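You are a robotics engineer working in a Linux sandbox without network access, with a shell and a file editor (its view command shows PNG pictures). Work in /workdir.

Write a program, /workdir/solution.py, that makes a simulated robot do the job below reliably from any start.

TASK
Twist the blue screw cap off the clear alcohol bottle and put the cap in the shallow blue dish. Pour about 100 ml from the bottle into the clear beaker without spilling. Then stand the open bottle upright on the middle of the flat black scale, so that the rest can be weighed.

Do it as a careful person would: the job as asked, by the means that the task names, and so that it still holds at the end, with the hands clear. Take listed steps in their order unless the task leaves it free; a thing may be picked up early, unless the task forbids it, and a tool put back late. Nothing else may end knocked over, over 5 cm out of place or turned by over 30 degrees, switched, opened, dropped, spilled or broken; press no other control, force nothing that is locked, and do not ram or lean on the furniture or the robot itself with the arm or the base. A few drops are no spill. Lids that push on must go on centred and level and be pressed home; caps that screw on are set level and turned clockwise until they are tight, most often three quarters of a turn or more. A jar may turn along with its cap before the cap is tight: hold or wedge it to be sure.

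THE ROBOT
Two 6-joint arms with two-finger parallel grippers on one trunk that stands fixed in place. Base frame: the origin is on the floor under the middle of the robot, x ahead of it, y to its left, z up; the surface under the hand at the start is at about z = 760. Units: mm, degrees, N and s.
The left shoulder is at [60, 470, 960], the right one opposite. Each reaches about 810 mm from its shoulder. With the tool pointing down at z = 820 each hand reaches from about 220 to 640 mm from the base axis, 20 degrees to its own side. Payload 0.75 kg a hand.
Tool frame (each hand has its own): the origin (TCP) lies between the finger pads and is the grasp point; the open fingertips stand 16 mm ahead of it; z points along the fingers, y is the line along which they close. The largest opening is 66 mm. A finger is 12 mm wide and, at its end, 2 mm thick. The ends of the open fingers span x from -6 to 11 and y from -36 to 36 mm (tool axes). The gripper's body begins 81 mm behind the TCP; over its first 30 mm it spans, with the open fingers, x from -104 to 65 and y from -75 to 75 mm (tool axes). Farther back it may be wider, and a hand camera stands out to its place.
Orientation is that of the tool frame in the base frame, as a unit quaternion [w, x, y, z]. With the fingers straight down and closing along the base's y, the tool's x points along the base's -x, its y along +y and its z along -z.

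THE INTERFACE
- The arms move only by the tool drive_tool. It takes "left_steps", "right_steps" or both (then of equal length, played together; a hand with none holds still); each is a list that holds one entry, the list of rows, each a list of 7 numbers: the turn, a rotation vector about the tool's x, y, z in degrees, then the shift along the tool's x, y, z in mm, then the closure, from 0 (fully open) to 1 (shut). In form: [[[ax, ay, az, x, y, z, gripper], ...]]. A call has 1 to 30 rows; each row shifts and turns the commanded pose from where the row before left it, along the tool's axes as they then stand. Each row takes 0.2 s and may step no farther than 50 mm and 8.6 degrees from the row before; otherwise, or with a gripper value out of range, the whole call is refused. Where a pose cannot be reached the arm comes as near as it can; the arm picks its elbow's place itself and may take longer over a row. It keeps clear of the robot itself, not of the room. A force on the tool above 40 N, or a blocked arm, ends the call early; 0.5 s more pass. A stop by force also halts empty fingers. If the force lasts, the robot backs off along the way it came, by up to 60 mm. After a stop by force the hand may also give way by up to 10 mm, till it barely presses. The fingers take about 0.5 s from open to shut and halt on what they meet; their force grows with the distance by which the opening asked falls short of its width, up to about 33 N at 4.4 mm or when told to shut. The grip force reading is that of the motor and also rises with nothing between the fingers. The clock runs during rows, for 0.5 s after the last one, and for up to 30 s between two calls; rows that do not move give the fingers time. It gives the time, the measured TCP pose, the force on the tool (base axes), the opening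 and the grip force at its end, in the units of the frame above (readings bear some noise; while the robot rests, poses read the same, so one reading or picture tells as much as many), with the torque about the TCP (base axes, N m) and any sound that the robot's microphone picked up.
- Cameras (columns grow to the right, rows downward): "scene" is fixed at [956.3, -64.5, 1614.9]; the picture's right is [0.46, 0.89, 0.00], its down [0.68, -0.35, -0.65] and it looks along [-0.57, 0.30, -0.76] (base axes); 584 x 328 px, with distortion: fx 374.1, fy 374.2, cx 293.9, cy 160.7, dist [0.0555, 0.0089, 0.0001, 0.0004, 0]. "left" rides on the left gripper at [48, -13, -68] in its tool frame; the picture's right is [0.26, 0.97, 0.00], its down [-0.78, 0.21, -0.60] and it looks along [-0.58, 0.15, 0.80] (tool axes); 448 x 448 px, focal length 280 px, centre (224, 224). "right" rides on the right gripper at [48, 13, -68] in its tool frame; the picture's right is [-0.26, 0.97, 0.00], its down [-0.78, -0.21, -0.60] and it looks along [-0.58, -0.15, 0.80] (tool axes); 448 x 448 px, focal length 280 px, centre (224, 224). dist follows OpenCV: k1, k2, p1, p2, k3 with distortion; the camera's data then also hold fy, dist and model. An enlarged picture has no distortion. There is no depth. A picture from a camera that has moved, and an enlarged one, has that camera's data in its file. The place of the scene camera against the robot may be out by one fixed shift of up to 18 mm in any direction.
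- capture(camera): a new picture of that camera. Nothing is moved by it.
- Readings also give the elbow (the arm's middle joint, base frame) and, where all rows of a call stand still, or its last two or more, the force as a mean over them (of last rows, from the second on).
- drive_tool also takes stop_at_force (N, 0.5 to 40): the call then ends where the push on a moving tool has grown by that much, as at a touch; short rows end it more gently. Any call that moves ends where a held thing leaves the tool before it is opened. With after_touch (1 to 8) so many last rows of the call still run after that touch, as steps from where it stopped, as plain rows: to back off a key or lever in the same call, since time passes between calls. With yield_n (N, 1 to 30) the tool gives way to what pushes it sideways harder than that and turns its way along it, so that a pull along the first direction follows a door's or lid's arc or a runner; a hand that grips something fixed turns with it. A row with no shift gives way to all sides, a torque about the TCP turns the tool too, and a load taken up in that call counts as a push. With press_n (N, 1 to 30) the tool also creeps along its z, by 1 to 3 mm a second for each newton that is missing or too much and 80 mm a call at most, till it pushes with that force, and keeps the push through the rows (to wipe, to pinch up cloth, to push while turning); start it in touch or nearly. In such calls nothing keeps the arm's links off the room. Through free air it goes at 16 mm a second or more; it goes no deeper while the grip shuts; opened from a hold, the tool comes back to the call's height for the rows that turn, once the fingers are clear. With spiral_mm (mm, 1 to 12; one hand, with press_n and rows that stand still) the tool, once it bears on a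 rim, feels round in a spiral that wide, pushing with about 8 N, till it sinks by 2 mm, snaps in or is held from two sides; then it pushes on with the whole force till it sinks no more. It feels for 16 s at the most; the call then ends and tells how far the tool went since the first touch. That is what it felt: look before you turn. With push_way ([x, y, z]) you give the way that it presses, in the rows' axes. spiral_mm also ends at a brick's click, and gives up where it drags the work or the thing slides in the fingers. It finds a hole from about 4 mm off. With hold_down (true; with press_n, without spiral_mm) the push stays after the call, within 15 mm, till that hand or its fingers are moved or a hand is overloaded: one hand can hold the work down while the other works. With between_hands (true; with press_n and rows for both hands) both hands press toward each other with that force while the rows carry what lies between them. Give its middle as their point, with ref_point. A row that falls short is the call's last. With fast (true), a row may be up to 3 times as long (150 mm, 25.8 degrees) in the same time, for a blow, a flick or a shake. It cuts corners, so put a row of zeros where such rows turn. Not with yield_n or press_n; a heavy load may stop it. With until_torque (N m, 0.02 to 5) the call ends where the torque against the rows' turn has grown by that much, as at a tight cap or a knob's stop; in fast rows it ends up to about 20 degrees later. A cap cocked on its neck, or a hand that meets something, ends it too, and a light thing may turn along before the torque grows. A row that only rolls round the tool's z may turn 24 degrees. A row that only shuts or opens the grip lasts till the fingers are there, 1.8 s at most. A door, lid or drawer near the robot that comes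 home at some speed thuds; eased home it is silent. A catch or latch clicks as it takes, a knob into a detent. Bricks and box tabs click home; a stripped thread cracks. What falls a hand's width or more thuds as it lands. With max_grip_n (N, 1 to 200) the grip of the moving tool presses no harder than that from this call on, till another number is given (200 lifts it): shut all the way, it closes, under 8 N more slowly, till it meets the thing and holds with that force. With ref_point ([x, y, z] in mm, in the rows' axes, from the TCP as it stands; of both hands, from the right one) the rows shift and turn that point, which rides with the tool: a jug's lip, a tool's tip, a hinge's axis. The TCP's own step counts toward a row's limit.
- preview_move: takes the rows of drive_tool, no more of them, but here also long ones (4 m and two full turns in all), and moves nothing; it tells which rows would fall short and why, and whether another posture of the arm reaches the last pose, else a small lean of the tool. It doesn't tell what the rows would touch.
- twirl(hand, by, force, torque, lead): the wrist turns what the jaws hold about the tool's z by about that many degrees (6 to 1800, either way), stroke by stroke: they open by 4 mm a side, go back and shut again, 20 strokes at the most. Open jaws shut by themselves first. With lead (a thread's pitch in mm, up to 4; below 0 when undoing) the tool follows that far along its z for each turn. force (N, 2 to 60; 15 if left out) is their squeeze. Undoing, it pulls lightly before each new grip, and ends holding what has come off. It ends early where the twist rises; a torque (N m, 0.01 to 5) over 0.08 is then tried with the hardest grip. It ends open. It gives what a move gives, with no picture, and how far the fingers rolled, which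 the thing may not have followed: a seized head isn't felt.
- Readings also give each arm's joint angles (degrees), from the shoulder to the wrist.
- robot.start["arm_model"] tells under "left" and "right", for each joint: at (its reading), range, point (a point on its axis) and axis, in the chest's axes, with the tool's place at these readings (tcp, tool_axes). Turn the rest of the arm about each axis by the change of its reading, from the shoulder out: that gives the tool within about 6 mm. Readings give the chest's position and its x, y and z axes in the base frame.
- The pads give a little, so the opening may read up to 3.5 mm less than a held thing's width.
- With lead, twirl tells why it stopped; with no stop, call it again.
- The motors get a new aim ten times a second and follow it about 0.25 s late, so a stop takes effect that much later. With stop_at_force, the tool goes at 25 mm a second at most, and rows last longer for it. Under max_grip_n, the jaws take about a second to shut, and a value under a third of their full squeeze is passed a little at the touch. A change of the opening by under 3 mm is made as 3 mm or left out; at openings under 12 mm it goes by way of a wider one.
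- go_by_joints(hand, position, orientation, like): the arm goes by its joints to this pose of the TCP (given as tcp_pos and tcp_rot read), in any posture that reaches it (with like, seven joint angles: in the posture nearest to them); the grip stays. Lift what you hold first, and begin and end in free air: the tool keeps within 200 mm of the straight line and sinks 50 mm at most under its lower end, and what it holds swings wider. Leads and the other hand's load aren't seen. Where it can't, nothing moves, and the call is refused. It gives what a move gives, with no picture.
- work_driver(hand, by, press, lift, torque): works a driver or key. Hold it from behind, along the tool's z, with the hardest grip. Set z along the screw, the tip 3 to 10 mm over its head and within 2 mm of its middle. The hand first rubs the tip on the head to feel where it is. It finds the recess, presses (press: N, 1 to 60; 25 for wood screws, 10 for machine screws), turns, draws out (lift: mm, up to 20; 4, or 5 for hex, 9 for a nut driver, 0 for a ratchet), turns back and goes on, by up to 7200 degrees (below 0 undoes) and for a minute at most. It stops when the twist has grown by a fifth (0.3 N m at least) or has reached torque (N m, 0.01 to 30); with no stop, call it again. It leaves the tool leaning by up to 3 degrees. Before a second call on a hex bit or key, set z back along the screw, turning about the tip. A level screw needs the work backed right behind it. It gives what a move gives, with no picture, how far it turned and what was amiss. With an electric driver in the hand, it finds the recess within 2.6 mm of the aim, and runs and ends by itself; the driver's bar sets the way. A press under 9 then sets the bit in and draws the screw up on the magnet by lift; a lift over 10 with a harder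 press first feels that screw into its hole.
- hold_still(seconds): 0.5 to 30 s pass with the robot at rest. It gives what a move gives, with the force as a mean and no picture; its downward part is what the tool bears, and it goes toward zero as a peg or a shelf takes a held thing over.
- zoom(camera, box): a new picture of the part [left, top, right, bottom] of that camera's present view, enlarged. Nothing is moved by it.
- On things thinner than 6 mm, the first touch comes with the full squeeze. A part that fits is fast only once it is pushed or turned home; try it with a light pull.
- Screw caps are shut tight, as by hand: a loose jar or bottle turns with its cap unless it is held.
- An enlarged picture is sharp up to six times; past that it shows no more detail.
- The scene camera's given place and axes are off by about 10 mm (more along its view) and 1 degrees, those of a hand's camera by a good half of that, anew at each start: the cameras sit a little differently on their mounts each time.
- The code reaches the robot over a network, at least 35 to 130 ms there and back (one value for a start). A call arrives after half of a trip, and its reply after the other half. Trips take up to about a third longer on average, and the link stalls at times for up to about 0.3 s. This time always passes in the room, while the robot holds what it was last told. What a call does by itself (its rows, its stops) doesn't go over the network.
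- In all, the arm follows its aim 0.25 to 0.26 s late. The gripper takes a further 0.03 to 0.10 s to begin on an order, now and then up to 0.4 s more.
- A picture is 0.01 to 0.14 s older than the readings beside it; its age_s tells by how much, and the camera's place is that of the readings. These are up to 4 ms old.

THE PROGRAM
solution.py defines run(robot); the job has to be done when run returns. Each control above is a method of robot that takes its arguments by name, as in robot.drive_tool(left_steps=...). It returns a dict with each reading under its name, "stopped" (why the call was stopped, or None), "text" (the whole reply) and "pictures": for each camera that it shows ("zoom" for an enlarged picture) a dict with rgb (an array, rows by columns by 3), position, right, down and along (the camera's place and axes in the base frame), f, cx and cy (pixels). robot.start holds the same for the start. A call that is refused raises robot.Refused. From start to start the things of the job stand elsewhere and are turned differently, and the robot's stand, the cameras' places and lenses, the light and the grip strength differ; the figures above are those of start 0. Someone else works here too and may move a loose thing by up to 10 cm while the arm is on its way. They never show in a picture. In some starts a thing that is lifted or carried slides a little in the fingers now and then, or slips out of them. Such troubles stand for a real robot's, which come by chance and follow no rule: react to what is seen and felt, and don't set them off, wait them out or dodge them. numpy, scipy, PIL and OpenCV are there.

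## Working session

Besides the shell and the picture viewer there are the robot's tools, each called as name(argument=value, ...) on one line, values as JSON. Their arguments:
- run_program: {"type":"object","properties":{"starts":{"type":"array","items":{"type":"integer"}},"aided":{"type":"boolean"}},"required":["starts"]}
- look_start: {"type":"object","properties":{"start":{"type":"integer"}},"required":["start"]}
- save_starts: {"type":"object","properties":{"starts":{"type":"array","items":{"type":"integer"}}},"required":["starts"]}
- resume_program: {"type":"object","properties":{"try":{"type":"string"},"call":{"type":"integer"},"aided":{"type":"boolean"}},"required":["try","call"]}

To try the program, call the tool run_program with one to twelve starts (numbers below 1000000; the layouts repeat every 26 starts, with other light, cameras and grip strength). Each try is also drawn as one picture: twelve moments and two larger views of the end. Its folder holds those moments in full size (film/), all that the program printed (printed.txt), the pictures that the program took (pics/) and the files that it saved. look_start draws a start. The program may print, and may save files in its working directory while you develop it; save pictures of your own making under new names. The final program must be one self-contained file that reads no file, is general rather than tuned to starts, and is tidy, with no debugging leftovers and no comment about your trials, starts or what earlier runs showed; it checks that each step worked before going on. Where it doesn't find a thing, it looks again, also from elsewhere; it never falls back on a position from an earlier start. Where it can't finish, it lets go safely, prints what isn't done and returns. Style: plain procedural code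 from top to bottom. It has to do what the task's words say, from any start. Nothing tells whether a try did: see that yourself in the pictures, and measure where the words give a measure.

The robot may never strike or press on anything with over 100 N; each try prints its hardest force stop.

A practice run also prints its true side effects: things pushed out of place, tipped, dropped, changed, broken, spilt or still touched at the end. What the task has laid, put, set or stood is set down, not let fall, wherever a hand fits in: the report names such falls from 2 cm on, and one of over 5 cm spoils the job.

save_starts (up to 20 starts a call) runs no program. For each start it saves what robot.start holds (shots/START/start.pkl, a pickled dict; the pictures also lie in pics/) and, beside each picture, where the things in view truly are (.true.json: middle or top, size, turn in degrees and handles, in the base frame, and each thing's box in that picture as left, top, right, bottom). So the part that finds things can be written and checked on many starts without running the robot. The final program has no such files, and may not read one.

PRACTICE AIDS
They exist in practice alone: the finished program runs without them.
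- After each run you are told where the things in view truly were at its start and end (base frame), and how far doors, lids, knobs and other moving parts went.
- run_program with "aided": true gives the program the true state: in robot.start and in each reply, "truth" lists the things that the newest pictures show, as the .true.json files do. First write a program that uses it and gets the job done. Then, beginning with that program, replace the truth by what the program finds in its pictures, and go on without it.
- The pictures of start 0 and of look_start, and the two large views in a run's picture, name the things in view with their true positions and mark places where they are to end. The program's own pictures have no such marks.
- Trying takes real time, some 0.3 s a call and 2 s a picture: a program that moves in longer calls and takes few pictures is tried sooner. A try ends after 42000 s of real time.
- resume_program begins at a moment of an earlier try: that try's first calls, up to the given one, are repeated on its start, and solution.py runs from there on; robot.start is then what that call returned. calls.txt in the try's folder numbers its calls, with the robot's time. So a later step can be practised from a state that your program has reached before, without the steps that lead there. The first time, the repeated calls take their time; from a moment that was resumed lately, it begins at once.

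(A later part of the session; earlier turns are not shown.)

```bash
cd /workdir; ls; ls src dev; wc -l src/*; cat mk2.sh; cat src/a_head.py src/b_motion.py
```

```text
blob.py
dev
lay.py
lay2.py
lg.sh
mk.sh
mk2.sh
mont.py
pics
runs
shots
solution.py
src
src_bak1
start0
dev:
act.py
all.py
ctl.py
e1.py
e10.py
e11.py
e2.py
e3.py
e4.py
e5.py
e6.py
e7.py
e8.py
e9.py
f1.py
f2.py
f3.py
f4.py
f5.py
flow.py
hook.py
kin.py
lv.py
mot.py
off.py
vis.py
vis0.py

src:
a_head.py
b_motion.py
c_vision.py
d_look.py
e_steps.py
f_run.py
   91 src/a_head.py
  151 src/b_motion.py
  245 src/c_vision.py
  130 src/d_look.py
  296 src/e_steps.py
   83 src/f_run.py
  996 total
cat src/*.py "$@" > solution.py
"""Uncap the alcohol bottle, put the cap in the dish, pour 100 ml into the beaker, stand the bottle on the scale.

The left hand lifts the bottle by its cap and hands it to the right hand, which keeps it until it stands on the scale.
The left hand turns the cap off, lays it in the dish and from then on serves as the eye.
An arm's readings are off by centimetres, so every approach is steered by what a hand camera sees.
Units are mm and degrees. A "pose" is a pair of a position and a rotation matrix.
"""
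from collections import namedtuple
from types import SimpleNamespace

import cv2
import numpy as np
from scipy.optimize import least_squares
from scipy.spatial.transform import Rotation

UP = np.array([0.0, 0.0, 1.0])
LEVEL = np.eye(3)
TABLE = 760.0
CLEAR_H, LOOKOUT_H = 1040.0, 1110.0  # with its TCP and its camera this high, the left hand is above everything

# The robot
SHOULDER = {"left": np.array([60.0, 470.0, 960.0]), "right": np.array([60.0, -470.0, 960.0])}
MIRROR = {"left": -1, "right": 1}
UPPER_ARM, ELBOW_OFFSET, FOREARM, HAND, LONGEST = 300.0, 59.5, 300.0, 199.7, 598.0
JOINT_RANGE = np.array([[-175, -104, 2, -175, -105, -175], [175, 70, 178, 175, 126, 175]], float)
SLACK = np.array([[0.2, 2.2, 0.75, 0.3, 0.7, 0.3], [-0.2, 0.0, -0.1, -0.3, -0.15, -0.3]])  # lag when falling, rising
LOAD_LAG = np.array([0, 0.7, 0.35, 0, 0.2, 0])  # what the bottle's weight adds to it
OPENING = 66.0
PAST_FINGERS, PAST_CAP = [-0.31, 0.14, 0.94], [-0.15, 0.13, 0.98]  # clear lines of sight of the left camera, tool axes

# The things; heights are from each thing's foot
BODY_R, LABEL_LOW, BAND_LOW, BAND_HIGH = 34.0, 39.1, 99.7, 115.0
RING_R, RING_H, MOUTH_R, MOUTH_H = 16.7, 170.9, 14.0, 188.0
CAP_R, CAP_LOW, CAP_TOP = 16.8, 175.0, 191.0
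DISH_R, DISH_H, DISH_FLOOR = 61.0, 24.0, 4.0
BEAKER_R, BEAKER_H, RIM_R, SPOUT = 33.5, 94.0, 34.2, 3.8
SCALE_LONG, SCALE_WIDE, SCALE_H, PAN_SHIFT = 220.0, 170.0, 18.0, 18.0
DISPLAY_NEAR, DISPLAY_FAR, DISPLAY_HALF = -98.0, -73.5, 31.0

# The way the job is done
LIFT_H, TWIST_H = 183.0, 194.5  # the left TCP on the bottle's axis, to lift the bottle and to turn only its cap
GRIP_H, GRIP_DEPTH = 108.0, 10.0  # the right hand holds the bottle at this height, this far behind its TCP
MEETING = np.array([305.0, 55.0, TABLE + 78])  # the bottle's foot while both hands work on it
POUR_WAY, DRY_TILT = -10.0, 48.0  # the azimuth in which the bottle is tipped, and a tilt at which nothing runs out
WANTED_ML, ML_PER_MM = 100.0, 3.45  # the beaker's graduation
LEVELS = np.arange(0, 60, 0.4)

Sighting = namedtuple("Sighting", "pos rot match")  # a thing's foot and axes, and how well its outline fitted
me = SimpleNamespace()  # the robot, its latest reading, its commands and what it has seen


class Trouble(Exception):
    """A step did not work."""


# ---------------------------------------------------------------- geometry

def unit(v):
    return np.asarray(v, float) / max(np.linalg.norm(v), 1e-9)


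def turn(vector):
    return Rotation.from_rotvec(np.asarray(vector, float), degrees=True).as_matrix()


def turn_of(rot):
    return Rotation.from_matrix(rot).as_rotvec(degrees=True)


def heading(azimuth):
    return turn(UP * azimuth)[:, 0]


def azimuth_of(v):
    return np.degrees(np.arctan2(v[1], v[0]))


def gap(a, b):
    """Distance along the table."""
    return np.linalg.norm((np.asarray(a) - b)[:2])


def swing(a, b):
    """The shortest rotation that takes the direction a to b."""
    axis = np.cross(a, b)
    return turn(unit(axis) * np.degrees(np.arctan2(np.linalg.norm(axis), a @ b)))


def pointing(azimuth, pitch):
    """A tool that points `pitch` below level, with level jaws and its camera underneath."""
    return turn(UP * azimuth) @ turn([0, 90 + pitch, 0])


# ---------------------------------------------------------------- moving the arms

def pose(hand):
    w, x, y, z = me.reading[hand + "_tcp_rot"]
    return np.array(me.reading[hand + "_tcp_pos"], float), Rotation.from_quat([x, y, z, w]).as_matrix()


def width(hand):
    return me.reading[hand + "_gripper_width"]


def holds(hand):
    """Whether the left hand has the cap, or the right hand the bottle, between its fingers."""
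    return me.closure[hand] == 1 and (abs(width(hand) - 2 * CAP_R) < 6 if hand == "left" else width(hand) > 50)


def joints_for(hand, pos, rot, bent=None):
    """The six joint angles of a pose. At work the left wrist is bent down (1) and the right one up (-1)."""
    wrist = pos - HAND * rot[:, 2] - SHOULDER[hand]
    upper, crook = np.hypot(UPPER_ARM, ELBOW_OFFSET), np.arctan2(ELBOW_OFFSET, UPPER_ARM)
    bend = np.arccos(np.clip((wrist @ wrist - upper ** 2 - FOREARM ** 2) / (2 * upper * FOREARM), -1, 0.95))
    lift = np.arctan2(gap(wrist, 0), wrist[2]) - np.arctan2(FOREARM * np.sin(bend), upper + FOREARM * np.cos(bend))
    rest = (turn(UP * azimuth_of(wrist)) @ turn([0, np.degrees(lift + bend), 0])).T @ rot
    mirror, bent = MIRROR[hand], bent or -MIRROR[hand]
    return np.degrees([mirror * np.arctan2(wrist[1], wrist[0]), lift - crook, bend + crook,
                       mirror * np.arctan2(bent * rest[1, 2], bent * rest[0, 2]),
                       bent * np.arccos(np.clip(rest[2, 2], -1, 1)),
                       mirror * np.arctan2(bent * rest[2, 1], -bent * rest[2, 0])])


def pose_for(hand, joints):
    about_z = UP * MIRROR[hand]
    upper = turn(about_z * joints[0]) @ turn([0, joints[1], 0])
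    fore = upper @ turn([0, joints[2], 0])
    rot = fore @ turn(about_z * joints[3]) @ turn([0, joints[4], 0]) @ turn(about_z * joints[5])
    return SHOULDER[hand] + upper @ [ELBOW_OFFSET, 0, UPPER_ARM] + FOREARM * fore[:, 2] + HAND * rot[:, 2], rot


def reachable(hand, pos, rot, spare=0.0):
    joints = joints_for(hand, pos, rot)
    stretch = np.linalg.norm(pos - HAND * rot[:, 2] - SHOULDER[hand])
    return stretch < LONGEST - spare and np.all((joints > JOINT_RANGE[0] + 3) & (joints < JOINT_RANGE[1] - 3))


def between(start, end, step, degrees):
    """Evenly spaced poses after `start`, up to `end`."""
    rotation = turn_of(start[1].T @ end[1])
    count = int(np.ceil(max(np.linalg.norm(end[0] - start[0]) / step, np.linalg.norm(rotation) / degrees, 1e-3)))
    return [(start[0] + (end[0] - start[0]) * s, start[1] @ turn(rotation * s)) for s in np.arange(1, count + 1) / count]


def drive(hand, aims, **options):
    """Command these poses, one a row."""
    rows = []
    for pos, rot in aims:
        last_pos, last_rot = me.aim[hand]
        rows.append(np.r_[turn_of(last_rot.T @ rot), last_rot.T @ (pos - last_pos), me.closure[hand]].tolist())
        me.aim[hand] = (pos, rot)
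    for first in range(0, len(rows), 30):
        me.reading = me.robot.drive_tool(**{hand + "_steps": [rows[first:first + 30]]}, **options)
        if me.reading["stopped"] or "short" in me.reading["text"]:
            me.aim[hand] = pose(hand)
            raise Trouble(f"the {hand} arm did not get through ({me.reading['stopped'] or 'out of reach'})")


def go(hand, *path, step=25.0, degrees=5.0, learn=True, settle=True):
    """Pass through poses in straight lines.

    Each joint is commanded ahead by its slack, which is learnt on the way. To settle, the command
    returns to the middle of the slack, where the arm neither creeps nor sags under a new load.
    """
    waypoints, load = [pose(hand), *path], LOAD_LAG * (me.loaded == hand)
    held, aim = joints_for(hand, *pose(hand)), joints_for(hand, *me.aim[hand])
    way, aims, (falling, rising) = np.zeros(6), [me.aim[hand]], me.slack[hand]
    for start, end in zip(waypoints, waypoints[1:]):
        for target in between(start, end, step, degrees):
            wanted = joints_for(hand, *target)
            moves = np.abs(wanted - held) > 0.08
            way[moves], held[moves] = np.sign(wanted - held)[moves], wanted[moves]
            aim = np.where(moves, wanted - load - np.where(way > 0, rising, falling), aim)
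            aims += between(aims[-1], pose_for(hand, aim), 45, 8)
    if settle:
        aims += 2 * aims[-1:] + between(aims[-1], pose_for(hand, held - load - (falling + rising) / 2), 45, 8)
    drive(hand, aims[1:])
    if settle and learn:
        lag = joints_for(hand, *pose(hand)) - aim - load
        rising[way > 0], falling[way < 0] = lag[way > 0], lag[way < 0]


def reach(hand, pos, rot, within=1.5, tries=3, step=25.0):
    for _ in range(tries):
        go(hand, (pos, rot), step=step)
        if np.linalg.norm(pose(hand)[0] - pos) < within and np.linalg.norm(turn_of(pose(hand)[1].T @ rot)) < 1:
            return


def jump(hand, pos, rot, bent=None):
    """A long move through free air, by the joints."""
    x, y, z, w = Rotation.from_matrix(rot).as_quat().tolist()
    me.reading = me.robot.go_by_joints(hand=hand, position=pos.tolist(), orientation=[w, x, y, z],
                                       like=np.insert(joints_for(hand, pos, rot, bent), 2, 0).tolist())
    me.aim[hand] = pose(hand) if me.reading["stopped"] else (pos, rot)
    if me.reading["stopped"]:
        raise Trouble(f"the {hand} arm did not get through ({me.reading['stopped']})")


def set_grip(hand, closure):
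    me.closure[hand] = closure
    drive(hand, [me.aim[hand]])


def roll(hand, angle):
    pos, rot = me.aim[hand]
    count = int(np.ceil(abs(angle) / 20))
    drive(hand, [(pos, rot @ turn(UP * angle * i / count)) for i in range(1, count + 1)])


def set_down(hand, pos, rot):
    """Lower what the hand holds, from this pose on, until it rests on something, and let go."""
    for depth in range(0, 45, 4):
        go(hand, (pos - UP * depth, rot), step=4, learn=False)
        if pose(hand)[0][2] > pos[2] - depth + 6:
            break
    set_grip(hand, 0)
    if me.loaded == hand:
        me.loaded = None


def raise_left():
    """Draw the left hand back along its fingers, then up to where it is clear of everything."""
    pos, rot = pose("left")
    pos = pos - 55 * rot[:, 2] + UP * 8
    inward = heading(azimuth_of(SHOULDER["left"] - pos))
    go("left", (pos, rot), (pos + max(CLEAR_H - pos[2], 0) * (UP + 0.4 * inward), rot), learn=False)


def withdraw_right():
    """Slide the open right hand up to the bottle's shoulder, which its tips can pass, and take it away."""
    set_grip("right", 0)
    pos, rot = pose("right")
    if pos[2] < CLEAR_H:
        up = -rot[:, 0]
        go("right", (pos + 48 * up, rot), step=8, learn=False)
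        go("right", (pos + 50 * up - 90 * rot[:, 2], rot), (pos + 130 * up - 130 * rot[:, 2], rot))
    park("right")


def park(hand, azimuth=0, pitch=28):
    jump(hand, SHOULDER[hand] + 340 * heading(azimuth) + UP * 170, pointing(azimuth, pitch), bent=1)
```

```bash
cd /workdir; cat src/c_vision.py src/d_look.py
```

```text
# ---------------------------------------------------------------- finding outlines in pictures

def project(pic, points):
    d = np.asarray(points, float) - pic["position"]
    depth = np.maximum(d @ pic["along"], 1.0)
    return np.stack([pic["f"] * (d @ pic["right"]) / depth + pic["cx"] - 0.5,
                     pic["f"] * (d @ pic["down"]) / depth + pic["cy"] - 0.5], -1)


def sample(image, pixels):
    flat = np.asarray(pixels, np.float32).reshape(-1, pixels.shape[-2], 2)
    values = cv2.remap(image, flat, None, cv2.INTER_LINEAR, borderMode=cv2.BORDER_REPLICATE)
    return values.reshape(pixels.shape[:-1] + image.shape[2:])


def in_view(pic, pixels):
    """Which pixels are inside the picture and not behind the hand's own fingers."""
    return sample(pic["free"], pixels) > 0.9


def finger_corners(side, opening):
    """Along the outer and the inner edge of a finger, from its root to its tip and back."""
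    corners = np.array([[10.22, 12.71, -10], [4.9, 1.93, 16], [-4.9, 0, 16], [-17.94, 3.54, -20]])
    return (corners + [0, opening / 2, 0]) * [1, side, 1]


def prepare(pic):
    """Add the colour channels that the outlines are searched in."""
    pic = dict(pic, **{k: np.asarray(pic[k], float) for k in ("position", "right", "down", "along")})
    red, green, blue = cv2.split(cv2.GaussianBlur(pic["rgb"].astype(np.float32), (0, 0), 0.8))
    grey = (red + green + blue) / 3
    broad = cv2.medianBlur(np.ascontiguousarray(pic["rgb"], np.uint8), 9).astype(np.float32)
    fine = 58 * np.linalg.norm(cv2.merge([red, green, blue]) - broad, axis=2) / (broad.mean(2) + 20)
    pic.update(grey=grey, blue=blue - green, navy=100 * (blue - green) / (green + 40), pale=blue, tint=np.abs(green - red),
               glass=cv2.GaussianBlur(4 * np.sqrt(fine), (0, 0), 1.2), free=np.zeros_like(grey))
    pic["free"][2:-2, 2:-2] = 1
    return pic


def mask(pic, corners):
    """Leave out the part of the picture that a convex body covers."""
    hull = cv2.convexHull(project(pic, corners).astype(np.int32))
    cv2.fillConvexPoly(pic["free"], hull, 0)
    cv2.polylines(pic["free"], [hull], True, 0, int(pic["f"] / 35))


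def mask_hand(pic, hand):
    pos, rot = pose(hand)
    for side in (-1, 1):
        a, b, c, d = finger_corners(side, width(hand))
        mask(pic, np.array([b + 2.2 * (a - b), b, c, c + 2.5 * (d - c), a + [-25, 40 * side, -60]]) @ rot.T + pos)
    if hand == "left" and holds(hand):
        cap = [CAP_R * heading(a) + UP * (TWIST_H - h) for a in range(0, 360, 20) for h in (CAP_LOW - 2, CAP_TOP)]
        mask(pic, np.array(cap) @ rot.T + pos)


# An outline is a list of strokes (points, tangents, normals, channel) in a thing's own frame, as seen
# from `eye`. The channel grows along the normal; "~grey" may go either way, "glass" is a thin streak.

def arc(eye, radius, height, part, brighter, channel, count=24):
    facing = np.arctan2(eye[1], eye[0])
    half = np.arccos(min(radius / max(gap(eye, 0), 1e-6), 1))
    first, last = {"front": (-0.88 * half, 0.88 * half), "back": (half + 0.1, 2 * np.pi - half - 0.1),
                   "all": (0, 2 * np.pi * (1 - 1 / count))}[part]
    angle = facing + np.linspace(first, last, count)
    out = np.stack([np.cos(angle), np.sin(angle), 0 * angle], 1)
    normal = {"in": -out, "up": 0 * out + UP, "down": 0 * out - UP}[brighter]
    return [(radius * out + height * UP, np.cross(UP, out), normal, channel)] if last - first > 0.5 else []


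def segment(a, b, normal, channel, count):
    a, b = np.asarray(a, float), np.asarray(b, float)
    return [(np.linspace(a, b, count), np.tile(unit(b - a), (count, 1)), np.tile(normal, (count, 1)), channel)]


def flanks(eye, radius, low, high, channel, count):
    strokes = []
    for side in (-1, 1) if gap(eye, 0) > 1.05 * radius else ():
        out = heading(azimuth_of(eye) + side * np.degrees(np.arccos(radius / gap(eye, 0))))
        strokes += segment(radius * out + low * UP, radius * out + high * UP, -out, channel, count)
    return strokes


def finger_outline(eye):
    strokes = []
    for side in (-1, 1):
        a, b, c, d = finger_corners(side, OPENING)
        for p, q, normal, count in ((b, a, [1, 0.3 * side, 0.3], 20), (b - [0, 1.88 * side, 0], c, [0, -side, 0.3], 8),
                                    (c, d, [0, -side, 0], 20)):
            strokes += segment(p + 0.12 * (q - p), p + 0.88 * (q - p), normal, "grey", count)
    return strokes


def cap_outline(eye):
    top, ring = ("back", "front") if eye[2] > CAP_TOP else ("front", "back")
    return (flanks(eye, CAP_R, CAP_LOW + 2, CAP_TOP - 2, "blue", 8) + arc(eye, RING_R, RING_H, ring, "in", "blue")
            + arc(eye, CAP_R - 0.35, CAP_TOP, top, "in" if top == "back" else "down", "blue", 30))


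def loose_cap_outline(eye):
    height = CAP_TOP - CAP_LOW
    return (flanks(eye, CAP_R, 2, height - 2, "navy", 6) + arc(eye, CAP_R, 0.5, "front", "in", "navy")
            + arc(eye, CAP_R - 0.35, height, "back", "in", "navy"))


def label_outline(eye):
    return (arc(eye, BODY_R, BAND_HIGH, "front", "down", "blue") + arc(eye, BODY_R, BAND_LOW, "front", "up", "blue")
            + flanks(eye, BODY_R, BAND_LOW + 2, BAND_HIGH - 2, "blue", 6)
            + arc(eye, BODY_R, LABEL_LOW, "front", "up", "grey", 12)
            + flanks(eye, BODY_R, LABEL_LOW + 4, BAND_LOW - 4, "~grey", 8))


def bottle_outline(eye):
    return cap_outline(eye) + label_outline(eye)


def open_outline(eye):
    return arc(eye, RING_R, RING_H, "all", "in", "blue", 36) + label_outline(eye)


def dish_outline(eye):
    return arc(eye, DISH_R, DISH_H, "all", "in", "pale", 72)


def beaker_outline(eye):
    """The rim with its spout, whose far side shows only from steeply above, the wall and the foot."""
    angle = np.linspace(-np.pi, np.pi, 72, endpoint=False)
    out = np.stack([np.cos(angle), np.sin(angle), 0 * angle], 1)
    rim = out * (RIM_R + SPOUT * np.maximum(1 - np.abs(angle) / 0.42, 0))[:, None] + BEAKER_H * UP
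    shows = (out @ heading(azimuth_of(eye)) > -0.45) | (eye[2] - BEAKER_H > 0.75 * gap(eye, 0))
    return ([(rim[shows], (np.roll(rim, -1, 0) - np.roll(rim, 1, 0))[shows], out[shows], "glass")]
            + flanks(eye, BEAKER_R, 5, BEAKER_H - 12, "glass", 16) + arc(eye, BEAKER_R, 1.8, "front", "in", "glass", 16))


def scale_outline(eye):
    strokes = []
    for out, half, across in ((LEVEL[0], SCALE_LONG / 2, SCALE_WIDE / 2), (LEVEL[1], SCALE_WIDE / 2, SCALE_LONG / 2)):
        for side in (out, -out):
            middle = half * side + UP * (SCALE_H - 1)
            way = np.cross(UP, side) * (across - 16)
            strokes += segment(middle - way, middle + way, side, "tint", 24)
    for x, inward in ((DISPLAY_NEAR, LEVEL[0]), (DISPLAY_FAR, -LEVEL[0])):
        strokes += segment([x, -DISPLAY_HALF + 3, SCALE_H], [x, DISPLAY_HALF - 3, SCALE_H], inward, "grey", 10)
    for y in (-DISPLAY_HALF, DISPLAY_HALF):
        strokes += segment([DISPLAY_NEAR + 3, y, SCALE_H], [DISPLAY_FAR - 3, y, SCALE_H], [0, -y, 0], "grey", 6)
    return strokes


def strokes_in_picture(pic, outline, pos, rot):
    """The outline's points, their pixels, the normals in the picture and each point's channel."""
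    strokes = outline(rot.T @ (pic["position"] - pos))
    points, tangents, normals = (np.vstack([s[i] for s in strokes]) for i in range(3))
    pixels, ahead, aside = (project(pic, p @ rot.T + pos) for p in (points, points + tangents, points + normals))
    across = (ahead - pixels)[:, ::-1] * [-1, 1]
    across /= np.linalg.norm(across, axis=1, keepdims=True) + 1e-9
    across *= np.where((across * (aside - pixels)).sum(1) < 0, -1, 1)[:, None]
    return points, pixels, across, np.concatenate([[s[3]] * len(s[0]) for s in strokes])


def nearest_edges(pic, channel, pixels, across, span):
    """How far along each normal the clearest edge within `span` lies, and how strong it is."""
    steps = np.arange(-span, span + 0.01, 0.5)
    at = pixels[:, None] + steps[:, None] * across[:, None]
    image, half = pic[channel.strip("~")], 0.5 * across[:, None]
    if channel == "glass":
        strength = sample(image, at) - (sample(image, at + 9 * half) + sample(image, at - 9 * half)) / 2
        strength = cv2.blur(strength, (1, 3)) * 1.5
    else:
        strength = sample(image, at + half) - sample(image, at - half)
    strength = np.abs(strength) if channel[0] == "~" else strength
    peak = np.clip(np.argmax(strength * (1 - 0.4 * (steps / span) ** 2), 1), 1, len(steps) - 2)
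    a, b, c = (strength[np.arange(len(peak)), peak + i] for i in (-1, 0, 1))
    return steps[peak] + 0.5 * np.clip((a - c) / (2 * np.minimum(a - 2 * b + c, -1e-6)), -1, 1), b


def fit(pic, outline, pos, rot, span, shift_by, lean):
    """Move and lean the outline onto the picture's edges; "match" is the share of its seen points that lie on one."""
    pivot = np.vstack([s[0] for s in outline(rot.T @ (pic["position"] - pos))]).mean(0)

    def placed(x):
        leaned = rot @ turn(x[3:])
        return pos + rot @ pivot + x[:3] - leaned @ pivot, leaned

    x = np.zeros(6)
    for reach in (span, 0.6 * span, max(0.35 * span, 3), 2):
        points, pixels, across, channels = strokes_in_picture(pic, outline, *placed(x))
        shift, strength = np.zeros((2, len(points)))
        for channel in set(channels):
            some = channels == channel
            shift[some], strength[some] = nearest_edges(pic, channel, pixels[some], across[some], reach)
        seen = in_view(pic, pixels)
        found = seen & (strength > 2)
        edges = pixels + shift[:, None] * across

        def misses(x):
            p, r = placed(x)
            return ((project(pic, points @ r.T + p) - edges) * across).sum(1)[found]

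        def cost(x, soft=max(reach / 5, 0.5)):
            miss = misses(x)
            return np.r_[miss / (1 + (miss / soft) ** 2) ** 0.4, x[:3] / shift_by, x[3:5] / lean, x[5] / 30]

        x = least_squares(cost, x).x
    hits = np.abs(misses(x)) < np.where(channels[found] == "glass", 1.5, 1.0)
    return Sighting(*placed(x), hits.sum() / max(seen.sum(), 0.6 * len(seen)))


def edge_map(pic, channel, blur):
    """Gradients of a channel, softly cut off so that faint and strong edges count nearly alike."""
    image = cv2.GaussianBlur(pic[channel.strip("~")], (0, 0), blur)
    if channel == "glass":
        peak = image - cv2.GaussianBlur(image, (0, 0), 3 * blur)
        return peak / np.hypot(peak, 1) * pic["free"]
    slope = np.dstack([cv2.Sobel(image, cv2.CV_32F, 1, 0), cv2.Sobel(image, cv2.CV_32F, 0, 1)]) * blur / 8
    return slope / np.sqrt((slope ** 2).sum(2, keepdims=True) + 2.0 ** 2) * pic["free"][..., None]


def locate(pic, outline, pos, rot=LEVEL, wide=30.0, deep=30.0, lean=4.0, yaws=(0,), standing=False):
    """Search a thing within `wide` (along the table if `standing`) and `deep` along the line of sight, and fit it."""
    middle = np.vstack([s[0] for s in outline(rot.T @ (pic["position"] - pos))]).mean(0)
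    sight = pos + rot @ middle - pic["position"]
    pixel = np.linalg.norm(sight) / pic["f"]
    step = max(2.5 * pixel, wide / 28)
    side = np.arange(-wide, wide + step / 2, step)
    shifts = np.stack(np.meshgrid(side, side, np.linspace(-deep, deep, 3 if standing else 5)), -1).reshape(-1, 3)
    shifts = shifts @ np.vstack([(LEVEL if standing else swing(UP, unit(sight)).T)[:2], unit(sight)])
    maps, scores = {}, np.zeros((len(yaws), len(shifts)))
    for score, yaw in zip(scores, yaws):
        turned = rot @ turn(UP * yaw)
        points, _, across, channels = strokes_in_picture(pic, outline, pos, turned)
        for channel in set(channels):
            some = np.flatnonzero(channels == channel)[::2]
            if channel not in maps:
                maps[channel] = edge_map(pic, channel, 0.6 * step / pixel)
            value = sample(maps[channel], project(pic, points[some] @ turned.T + pos + shifts[:, None]))
            value = value if channel == "glass" else (value * across[some]).sum(2)
            score += (np.abs(value) - 0.3 if channel[0] == "~" else value).sum(1)
    fits = []
    for _ in range(4):
        i, j = np.unravel_index(np.argmax(scores), scores.shape)
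        fits.append(fit(pic, outline, pos + shifts[j], rot @ turn(UP * yaws[i]), 3.5 * step / pixel, deep / 2, lean))
        scores[:, np.linalg.norm(shifts - shifts[j], axis=1) < 4 * step] = -np.inf
    return max(fits, key=lambda f: f.match)


# ---------------------------------------------------------------- looking

# For each thing: its outline, the height to look at, half its size, the turns to try, the match that counts
THINGS = {"bottle": (bottle_outline, 130, 90, (0,), 0.55),
          "open bottle": (open_outline, 115, 90, (0,), 0.5),
          "cap": (loose_cap_outline, 8, 25, (0,), 0.75),
          "dish": (dish_outline, DISH_H, 70, (0,), 0.65),
          "beaker": (beaker_outline, 55, 60, range(0, 360, 30), 0.68),
          "scale": (scale_outline, SCALE_H, 140, range(0, 360, 10), 0.6)}
TILES = [np.array([x, y, TABLE]) for y in (0, -200, 200) for x in (570, 370)]


def carrier(camera):
    return pose(camera) if camera in SHOULDER else (np.zeros(3), LEVEL)


def note_cameras(pictures):
    """Keep each camera's geometry relative to what carries it."""
    for camera, pic in pictures.items():
        pos, rot = carrier(camera)
        axes = {k: rot.T @ pic[k] for k in ("right", "down", "along")}
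        me.view[camera] = dict(pic, position=rot.T @ (pic["position"] - pos), **axes)


def picture(camera, centre=None, half=0.0):
    """A new picture; given a centre, it is enlarged to `half` mm around that point."""
    if centre is None:
        me.reading = me.robot.capture(camera=camera)
    else:
        view, (pos, rot) = me.view[camera], carrier(camera)
        centre, size = rot.T @ (centre - pos), np.array(view["rgb"].shape[1::-1])
        span = int(np.clip(view["f"] * half / np.linalg.norm(centre - view["position"]), size[1] / 12, size[1] / 2))
        middle = np.clip(project(view, centre), span, size - span).astype(int)
        me.reading = me.robot.zoom(camera=camera, box=np.r_[middle - span, middle + span].tolist())
    pic = prepare(me.reading["pictures"][camera if centre is None else "zoom"])
    if camera in me.mount_error:
        pic["position"] = pic["position"] + pose(camera)[1] @ me.mount_error[camera]
        mask_hand(pic, camera)
    return pic


def calibrate(hand):
    """Learn from its own open fingers, seen against the room, where a hand's camera truly sits."""
    for azimuth, pitch in ((0, 28), (15, 20), (-15, 35), (30, 28)):
        park(hand, azimuth * MIRROR[hand], pitch)
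        pic = picture(hand)
        pos, rot = pose(hand)
        fingers = locate(pic, finger_outline, pos, rot, wide=25, deep=18, lean=0.01)
        if fingers.match > 0.9:
            me.mount_error[hand] = rot.T @ (pos - fingers.pos)
            me.view[hand]["position"] = rot.T @ (pic["position"] - fingers.pos)
            return
    raise Trouble(f"the {hand} camera does not see its fingers")


def look(pic, outline, before, wide, lean=0.05, enough=0.5):
    """See a thing again, near to where it was."""
    seen = locate(pic, outline, before.pos, before.rot, wide, 0.7 * wide, lean)
    if seen.match < enough:
        raise Trouble("a thing is no longer where it was seen")
    return seen


def viewpoint(target, azimuth, pitch, distance):
    """The left tool's pose for looking at `target` in this direction and from this far."""
    frame = pointing(azimuth, pitch)
    rot = frame @ swing(unit(PAST_CAP if holds("left") else PAST_FINGERS), UP)
    return target - distance * frame[:, 2] - rot @ me.view["left"]["position"], rot


def look_from_above(target):
    azimuth = azimuth_of(target - SHOULDER["left"])
    for pitch in range(55, 15, -3):
        pos, rot = viewpoint(target, azimuth, pitch, (LOOKOUT_H - target[2]) / np.sin(np.radians(pitch)))
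        if reachable("left", pos, rot, spare=20):
            return jump("left", pos, rot)
    raise Trouble("the left hand can't reach a place to look from")


def spot(camera, name, near, wide):
    """Search one picture for a thing that stands on the table."""
    outline, height, half, yaws, _ = THINGS[name]
    pic = picture(camera, near + UP * height, half + wide)
    seen = locate(pic, outline, near, LEVEL, wide, 25, 0.5 if camera == "scene" else 2, yaws, standing=True)
    if abs(seen.pos[2] - TABLE) > 55 or seen.rot[2, 2] < 0.985:
        return Sighting(near, LEVEL, 0)
    if camera == "scene":
        sight = seen.pos - pic["position"]
        seen = seen._replace(pos=seen.pos - sight * (seen.pos[2] - TABLE) / sight[2])
    if name == "beaker" and gap(seen.pos, (held_bottle() if holds("right") else me.seen["bottle"]).pos) < 50:
        return Sighting(near, LEVEL, 0)  # the bottle is just as wide and as clear
    return seen


def hints(name):
    """Places to look for a thing: where it was, where the fixed camera sees it, then all over the table."""
    if name in me.seen:
        yield me.seen[name].pos, 60
        yield me.seen[name].pos, 115
    for seen in sorted((spot("scene", name, tile, 115) for tile in TILES), key=lambda s: -s.match)[:2]:
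        if seen.match > 0.5:
            yield seen.pos, 60
    for tile in TILES:
        yield tile, 115


def find(name):
    """Bring the left camera over a thing and see it from there."""
    _, height, _, _, enough = THINGS[name]
    for near, wide in hints(name):
        look_from_above(near + UP * height)
        seen = spot("left", name, near, wide)
        if seen.match > 0.7 * enough and gap(seen.pos, near) > 45:
            look_from_above(seen.pos + UP * height)
            seen = spot("left", name, seen.pos, 30)
        if seen.match > enough:
            me.seen[name] = seen
            return seen
    raise Trouble(f"the {name} is not to be seen")


def survey():
    for hand in ("right", "left"):
        if hand not in me.mount_error:
            calibrate(hand)
    for name in ("bottle", "dish", "beaker", "scale"):
        find(name)
    me.done.add("find")
```

```bash
cd /workdir; cat src/e_steps.py
```

```text
# ---------------------------------------------------------------- taking the bottle

def on_axis(thing, height):
    return thing.pos + height * thing.rot[:, 2]


def aligned(thing, rot):
    """An orientation that is meant for an upright thing, leaned as the thing is seen to lean."""
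    return swing(UP, thing.rot[:, 2]) @ rot


def pinch_cap(thing, outline, height):
    """Steer the left hand down onto the cap, as steeply as it reaches, and shut it `height` above the thing's foot."""
    azimuth, above = azimuth_of(thing.pos - SHOULDER["left"]), on_axis(thing, height + 60)
    pitch = next((p for p in range(90, 45, -5) if reachable("left", above, pointing(azimuth, p), 20)), 45)
    rot = aligned(thing, pointing(azimuth, pitch))
    for standoff, wide in ((50, 22), (22, 10), (0, 6)):
        reach("left", on_axis(thing, height) - standoff * rot[:, 2], rot, within=1.5 + standoff / 10)
        thing = look(picture("left"), outline, thing, wide, enough=0.55)
    reach("left", on_axis(thing, height), rot)
    set_grip("left", 1)
    if not holds("left"):
        raise Trouble("the left hand missed the cap")
    return thing


def lift_bottle():
    """The left hand lifts the bottle by its cap to where both hands reach it well."""
    bottle = pinch_cap(find("bottle"), cap_outline, LIFT_H)
    pos, rot = me.pickup = pose("left")
    me.loaded = "left"
    reach("left", pos + UP * 30, rot, within=5, step=12)
    azimuth, meeting = azimuth_of(pos - SHOULDER["left"]), MEETING + UP * (LIFT_H + bottle.pos[2] - TABLE)
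    lifted = pos - 15 * heading(azimuth) + UP * (meeting[2] - pos[2])
    go("left", (lifted, rot), (meeting, turn(UP * (azimuth_of(meeting - SHOULDER["left"]) - azimuth)) @ rot), step=15)


def grip_body(bottle, outline):
    """The body is wider than the jaws: they pass round the shoulder, slide down and hold it behind their tips."""
    azimuth, seen_by_left = azimuth_of(bottle.pos - SHOULDER["right"]), bottle
    jump("right", on_axis(bottle, 165) - 190 * heading(azimuth), pointing(azimuth, 15))
    for height, ahead, pitch, wide, lean in ((130, -120, 15, 45, 4), (145, -65, 10, 15, 3),
                                             (152, -15, 4, 10, 0.5), (150, GRIP_DEPTH, 4, 8, 0.5)):
        rot = aligned(bottle, pointing(azimuth, pitch))
        reach("right", on_axis(bottle, height) + ahead * rot[:, 2], rot, within=1 + abs(ahead) / 15)
        bottle = look(picture("right"), outline, bottle, wide, lean, enough=0.35)
    reach("right", on_axis(bottle, 145) + GRIP_DEPTH * rot[:, 2], rot, within=1)
    reach("right", on_axis(bottle, GRIP_H) + GRIP_DEPTH * rot[:, 2], rot, within=3, tries=2, step=6)
    set_grip("right", 1)
    if not holds("right"):
        raise Trouble("the right hand missed the bottle")
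    me.held = pose("right")[1].T @ aligned(bottle, turn(UP * azimuth))
    me.shift = held_point() - on_axis(seen_by_left, GRIP_H)
    me.loaded = "right"


def hand_over():
    grip_body(Sighting(pose("left")[0] - UP * LIFT_H, LEVEL, 1), bottle_outline)
    set_grip("left", 0)
    raise_left()


def take_open_bottle():
    bottle = find("open bottle")
    grip_body(bottle, open_outline)
    reach("right", *upright_at(bottle.pos + UP * 45, bottle), within=6, step=12)
    wait_over_scale()


def held_point():
    pos, rot = pose("right")
    return pos - GRIP_DEPTH * rot[:, 2]


def held_bottle():
    """Where the left camera is to expect the bottle in the right hand."""
    rot = pose("right")[1] @ me.held
    return Sighting(held_point() - me.shift - GRIP_H * rot[:, 2], rot, 1)


def see_held_bottle(outline, wide):
    """Measure the held bottle with the left camera, which takes up both arms' errors and any sliding in the jaws."""
    pic = picture("left", on_axis(held_bottle(), 115), 90 + wide)
    before = held_bottle()
    bottle = look(pic, outline, before, wide, 3, enough=0.35)
    me.held = pose("right")[1].T @ swing(before.rot[:, 2], bottle.rot[:, 2]) @ before.rot
    me.shift = held_point() - on_axis(bottle, GRIP_H)
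    return held_bottle()


def holding(foot, axes):
    """The right tool's pose that brings the bottle to this pose."""
    rot = axes @ me.held.T
    return foot + GRIP_H * axes[:, 2] + me.shift + GRIP_DEPTH * rot[:, 2], rot


def upright_at(foot, ground):
    return holding(foot, aligned(ground, turn(UP * azimuth_of(foot - SHOULDER["right"]))))


def pan_of(scale, height=0.0):
    return scale.pos + scale.rot @ [PAN_SHIFT, 0, SCALE_H + height]


def wait_over_scale():
    reach("right", *upright_at(pan_of(me.seen["scale"], 36), me.seen["scale"]), within=6, step=15)


# ---------------------------------------------------------------- the cap

def unscrew():
    bottle = held_bottle()
    go("left", viewpoint(on_axis(bottle, 150), azimuth_of(bottle.pos - SHOULDER["left"]), 58, 210))
    pinch_cap(see_held_bottle(bottle_outline, 25), cap_outline, TWIST_H)
    for _ in range(3):
        for back, on in ((160, -320), (320, -160)):
            set_grip("left", 0.25)
            roll("left", back)
            set_grip("left", 1)
            roll("left", on)
        pos, rot = pose("left")
        apart = pos[2] - held_point()[2]
        go("left", (pos - 20 * rot[:, 2], rot), step=5, learn=False)
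        if not holds("left"):
            raise Trouble("the left hand lost the cap")
        if pose("left")[0][2] - held_point()[2] > apart + 9:
            me.done.add("uncap")
            reach("left", pos - 45 * rot[:, 2], rot, within=6)
            return wait_over_scale()
        go("left", (pos, rot), step=5, learn=False)
    raise Trouble("the cap does not come loose")


def pick_up_cap():
    cap = find("cap")
    pinch_cap(cap, loose_cap_outline, TWIST_H - CAP_LOW)
    raise_left()


def over_dish(dish):
    """Where the left tool lets go of the cap. It comes in low from the near side, below what overhangs the dish."""
    azimuth = azimuth_of(dish.pos - SHOULDER["left"])
    for pitch, inset in [(p, 12) for p in range(55, 30, -5)] + [(35, i) for i in range(15, 45, 5)]:
        rot = aligned(dish, pointing(azimuth, pitch))
        lowest = (TWIST_H - CAP_LOW) * np.sin(np.radians(pitch)) + CAP_R * np.cos(np.radians(pitch))
        pos = on_axis(dish, DISH_FLOOR + lowest + inset / 4) - 12 * heading(0) - inset * heading(azimuth)
        if reachable("left", pos, rot, spare=5):
            return pos, rot
    raise Trouble("the dish is out of the left hand's reach")


def place_cap():
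    dish = find("dish")
    for standoff, wide in ((150, 25), (70, 12), (25, 8)):
        pos, rot = over_dish(dish)
        reach("left", pos - standoff * rot[:, 2] + UP * standoff / 5, rot, within=standoff / 8)
        dish = look(picture("left"), dish_outline, dish, wide, 2)
    reach("left", *over_dish(dish), within=2.5, tries=2, step=8)
    set_grip("left", 0.25)
    raise_left()
    set_grip("left", 0)
    check_cap()


def check_cap():
    """The cap shows as a dark blue patch in the pale dish, whichever way up it lies."""
    dish = find("dish")
    pic = picture("left", on_axis(dish, 12), 80)
    grid = np.array([[x, y, 12] for x in range(-50, 51, 2) for y in range(-50, 51, 2) if np.hypot(x, y) < 50])
    navy = sample(pic["navy"], project(pic, grid @ dish.rot.T + dish.pos)[None])
    if np.mean(navy > np.median(navy) + 14) < 0.04:
        raise Trouble("the cap is not in the dish")
    me.done.add("cap")


# ---------------------------------------------------------------- pouring

def tilted(beaker, tilt, back=0.0):
    """The right tool's pose for the bottle tilted over the beaker, its lip as low as its foot and the rim allow."""
    ground = aligned(beaker, turn(UP * POUR_WAY))
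    axes = ground @ turn([0, tilt, 0])
    lip_over_foot = MOUTH_H * np.cos(np.radians(tilt)) + (BODY_R - MOUTH_R) * np.sin(np.radians(tilt))
    lip = beaker.pos + ground @ [-14 - back, 0, max(BEAKER_H + 24, lip_over_foot + 36) + 0.25 * back]
    return holding(lip - axes @ [MOUTH_R, 0, MOUTH_H], axes @ turn(UP * 55))


def watch(beaker):
    """Put the left camera where it sees the beaker and the pouring bottle from the side."""
    target = on_axis(beaker, BEAKER_H) - 50 * heading(POUR_WAY)
    for more in range(14):
        pos, rot = viewpoint(target, -72 + 2 * more, 27, 235 + 9 * more)
        if reachable("left", pos, rot, spare=10):
            return go("left", (pos, rot))
    raise Trouble("the left hand can't get near enough to watch the beaker")


def see_beaker(beaker, wide, enough=0.55):
    me.seen["beaker"] = look(picture("left", on_axis(beaker, 50), 135), beaker_outline, beaker, wide, 2, enough)
    return me.seen["beaker"]


def far_wall(beaker):
    """A new picture of the beaker's far wall, unrolled: one row for each of LEVELS."""
    pic = picture("left", on_axis(beaker, 45), 75)
    away = azimuth_of(beaker.rot.T @ (beaker.pos - pic["position"]))
    ring = np.array([(BEAKER_R - 0.9) * heading(away + angle) for angle in range(-54, 55, 2)])
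    points = (ring + LEVELS[:, None, None] * UP) @ beaker.rot.T + beaker.pos
    return sample(pic["rgb"].astype(np.float32), project(pic, points))


def volume_in(beaker, empty):
    """Above the liquid, the wall between the drops still looks as it did when empty; below, none of it does."""
    wall = far_wall(beaker)
    gain = np.median(wall[LEVELS > 40].sum(2) / (empty[LEVELS > 40].sum(2) + 1))
    change = np.linalg.norm(cv2.GaussianBlur(wall / gain - empty, (0, 0), 1), axis=2)
    same = np.exp(-(change / 9) ** 2).mean(1)
    return ML_PER_MM * LEVELS[np.argmax(np.cumsum(0.12 - np.minimum(same, 0.24)))]


def run_in(beaker, empty, tilt):
    """Tip the bottle on for a thin, steady stream until, with what is still to run, there is enough. Gives the tilt."""
    times, volumes = [], []
    while tilt < 105 and len(times) < 120:
        volumes.append(volume_in(beaker, empty))
        times.append(me.reading["time"])
        ago = np.array(times) - times[-1]
        recent = ago >= min(-1.6, ago[-2:][0])
        flow = np.clip(np.polyfit(ago[recent], np.array(volumes)[recent], 1)[0], 0, 24) if len(times) > 1 else 0
        volume = np.mean((volumes - flow * ago)[recent])
        if volume + 0.8 * flow >= WANTED_ML:
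            break
        if flow < min(11, (WANTED_ML - volume) / 3) or volume < 10:
            tilt += 3 if volume < 10 else 1.2
            go("right", tilted(beaker, tilt), settle=False)
    return tilt


def pour():
    beaker = find("beaker")
    watch(beaker)
    beaker = see_beaker(beaker, 20)
    go("right", tilted(beaker, 18, 100), tilted(beaker, 36, 50), step=15, degrees=4)
    see_held_bottle(open_outline, 40)
    for tilt in (42, DRY_TILT):
        go("right", tilted(beaker, tilt), step=10, degrees=3)
        see_held_bottle(open_outline, 12)
    beaker = see_beaker(beaker, 12)
    reach("right", *tilted(beaker, DRY_TILT), within=3, step=10)
    empty, tilt = far_wall(beaker), DRY_TILT
    for _ in range(4):
        go("right", tilted(beaker, tilt), step=15, degrees=4, settle=False)
        tilt = run_in(beaker, empty, tilt) - 3
        go("right", tilted(beaker, tilt - 12), tilted(beaker, DRY_TILT), degrees=7.5)
        me.reading = me.robot.hold_still(seconds=1.5)
        volume = volume_in(beaker, empty)
        if volume > 0.87 * WANTED_ML:
            break
    else:
        raise Trouble(f"only about {volume:.0f} ml came into the beaker")
    print(f"About {volume:.0f} ml are in the beaker.")
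    me.done.add("pour")
    leave_beaker()
    raise_left()


def leave_beaker():
    tilt = np.degrees(np.arccos(held_bottle().rot[2, 2]))
    way_out = [tilted(me.seen["beaker"], t, back) for t, back in ((42, 0), (36, 50), (18, 100)) if t < tilt]
    if way_out:
        go("right", *way_out, step=15, degrees=4)
    wait_over_scale()


# ---------------------------------------------------------------- the scale

def stand_on_scale():
    scale = find("scale")
    for height, wide in ((36, 30), (15, 12)):
        see_held_bottle(open_outline, wide)
        reach("right", *upright_at(pan_of(scale, height), scale), within=2.5, tries=2, step=12)
    scale = look(picture("left", on_axis(scale, SCALE_H), 200), scale_outline, scale, 8, 0.3)
    see_held_bottle(open_outline, 10)
    set_down("right", *upright_at(pan_of(scale, 5), scale))
    withdraw_right()
    me.seen["open bottle"] = Sighting(pan_of(scale), scale.rot, 1)
    check_bottle()


def check_bottle():
    scale = find("scale")
    bottle = spot("left", "open bottle", pan_of(scale), 40)
    if bottle.match < 0.5 or gap(bottle.pos, pan_of(scale)) > 22:
        raise Trouble("the bottle does not stand on the middle of the scale")
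    me.done.add("scale")
```

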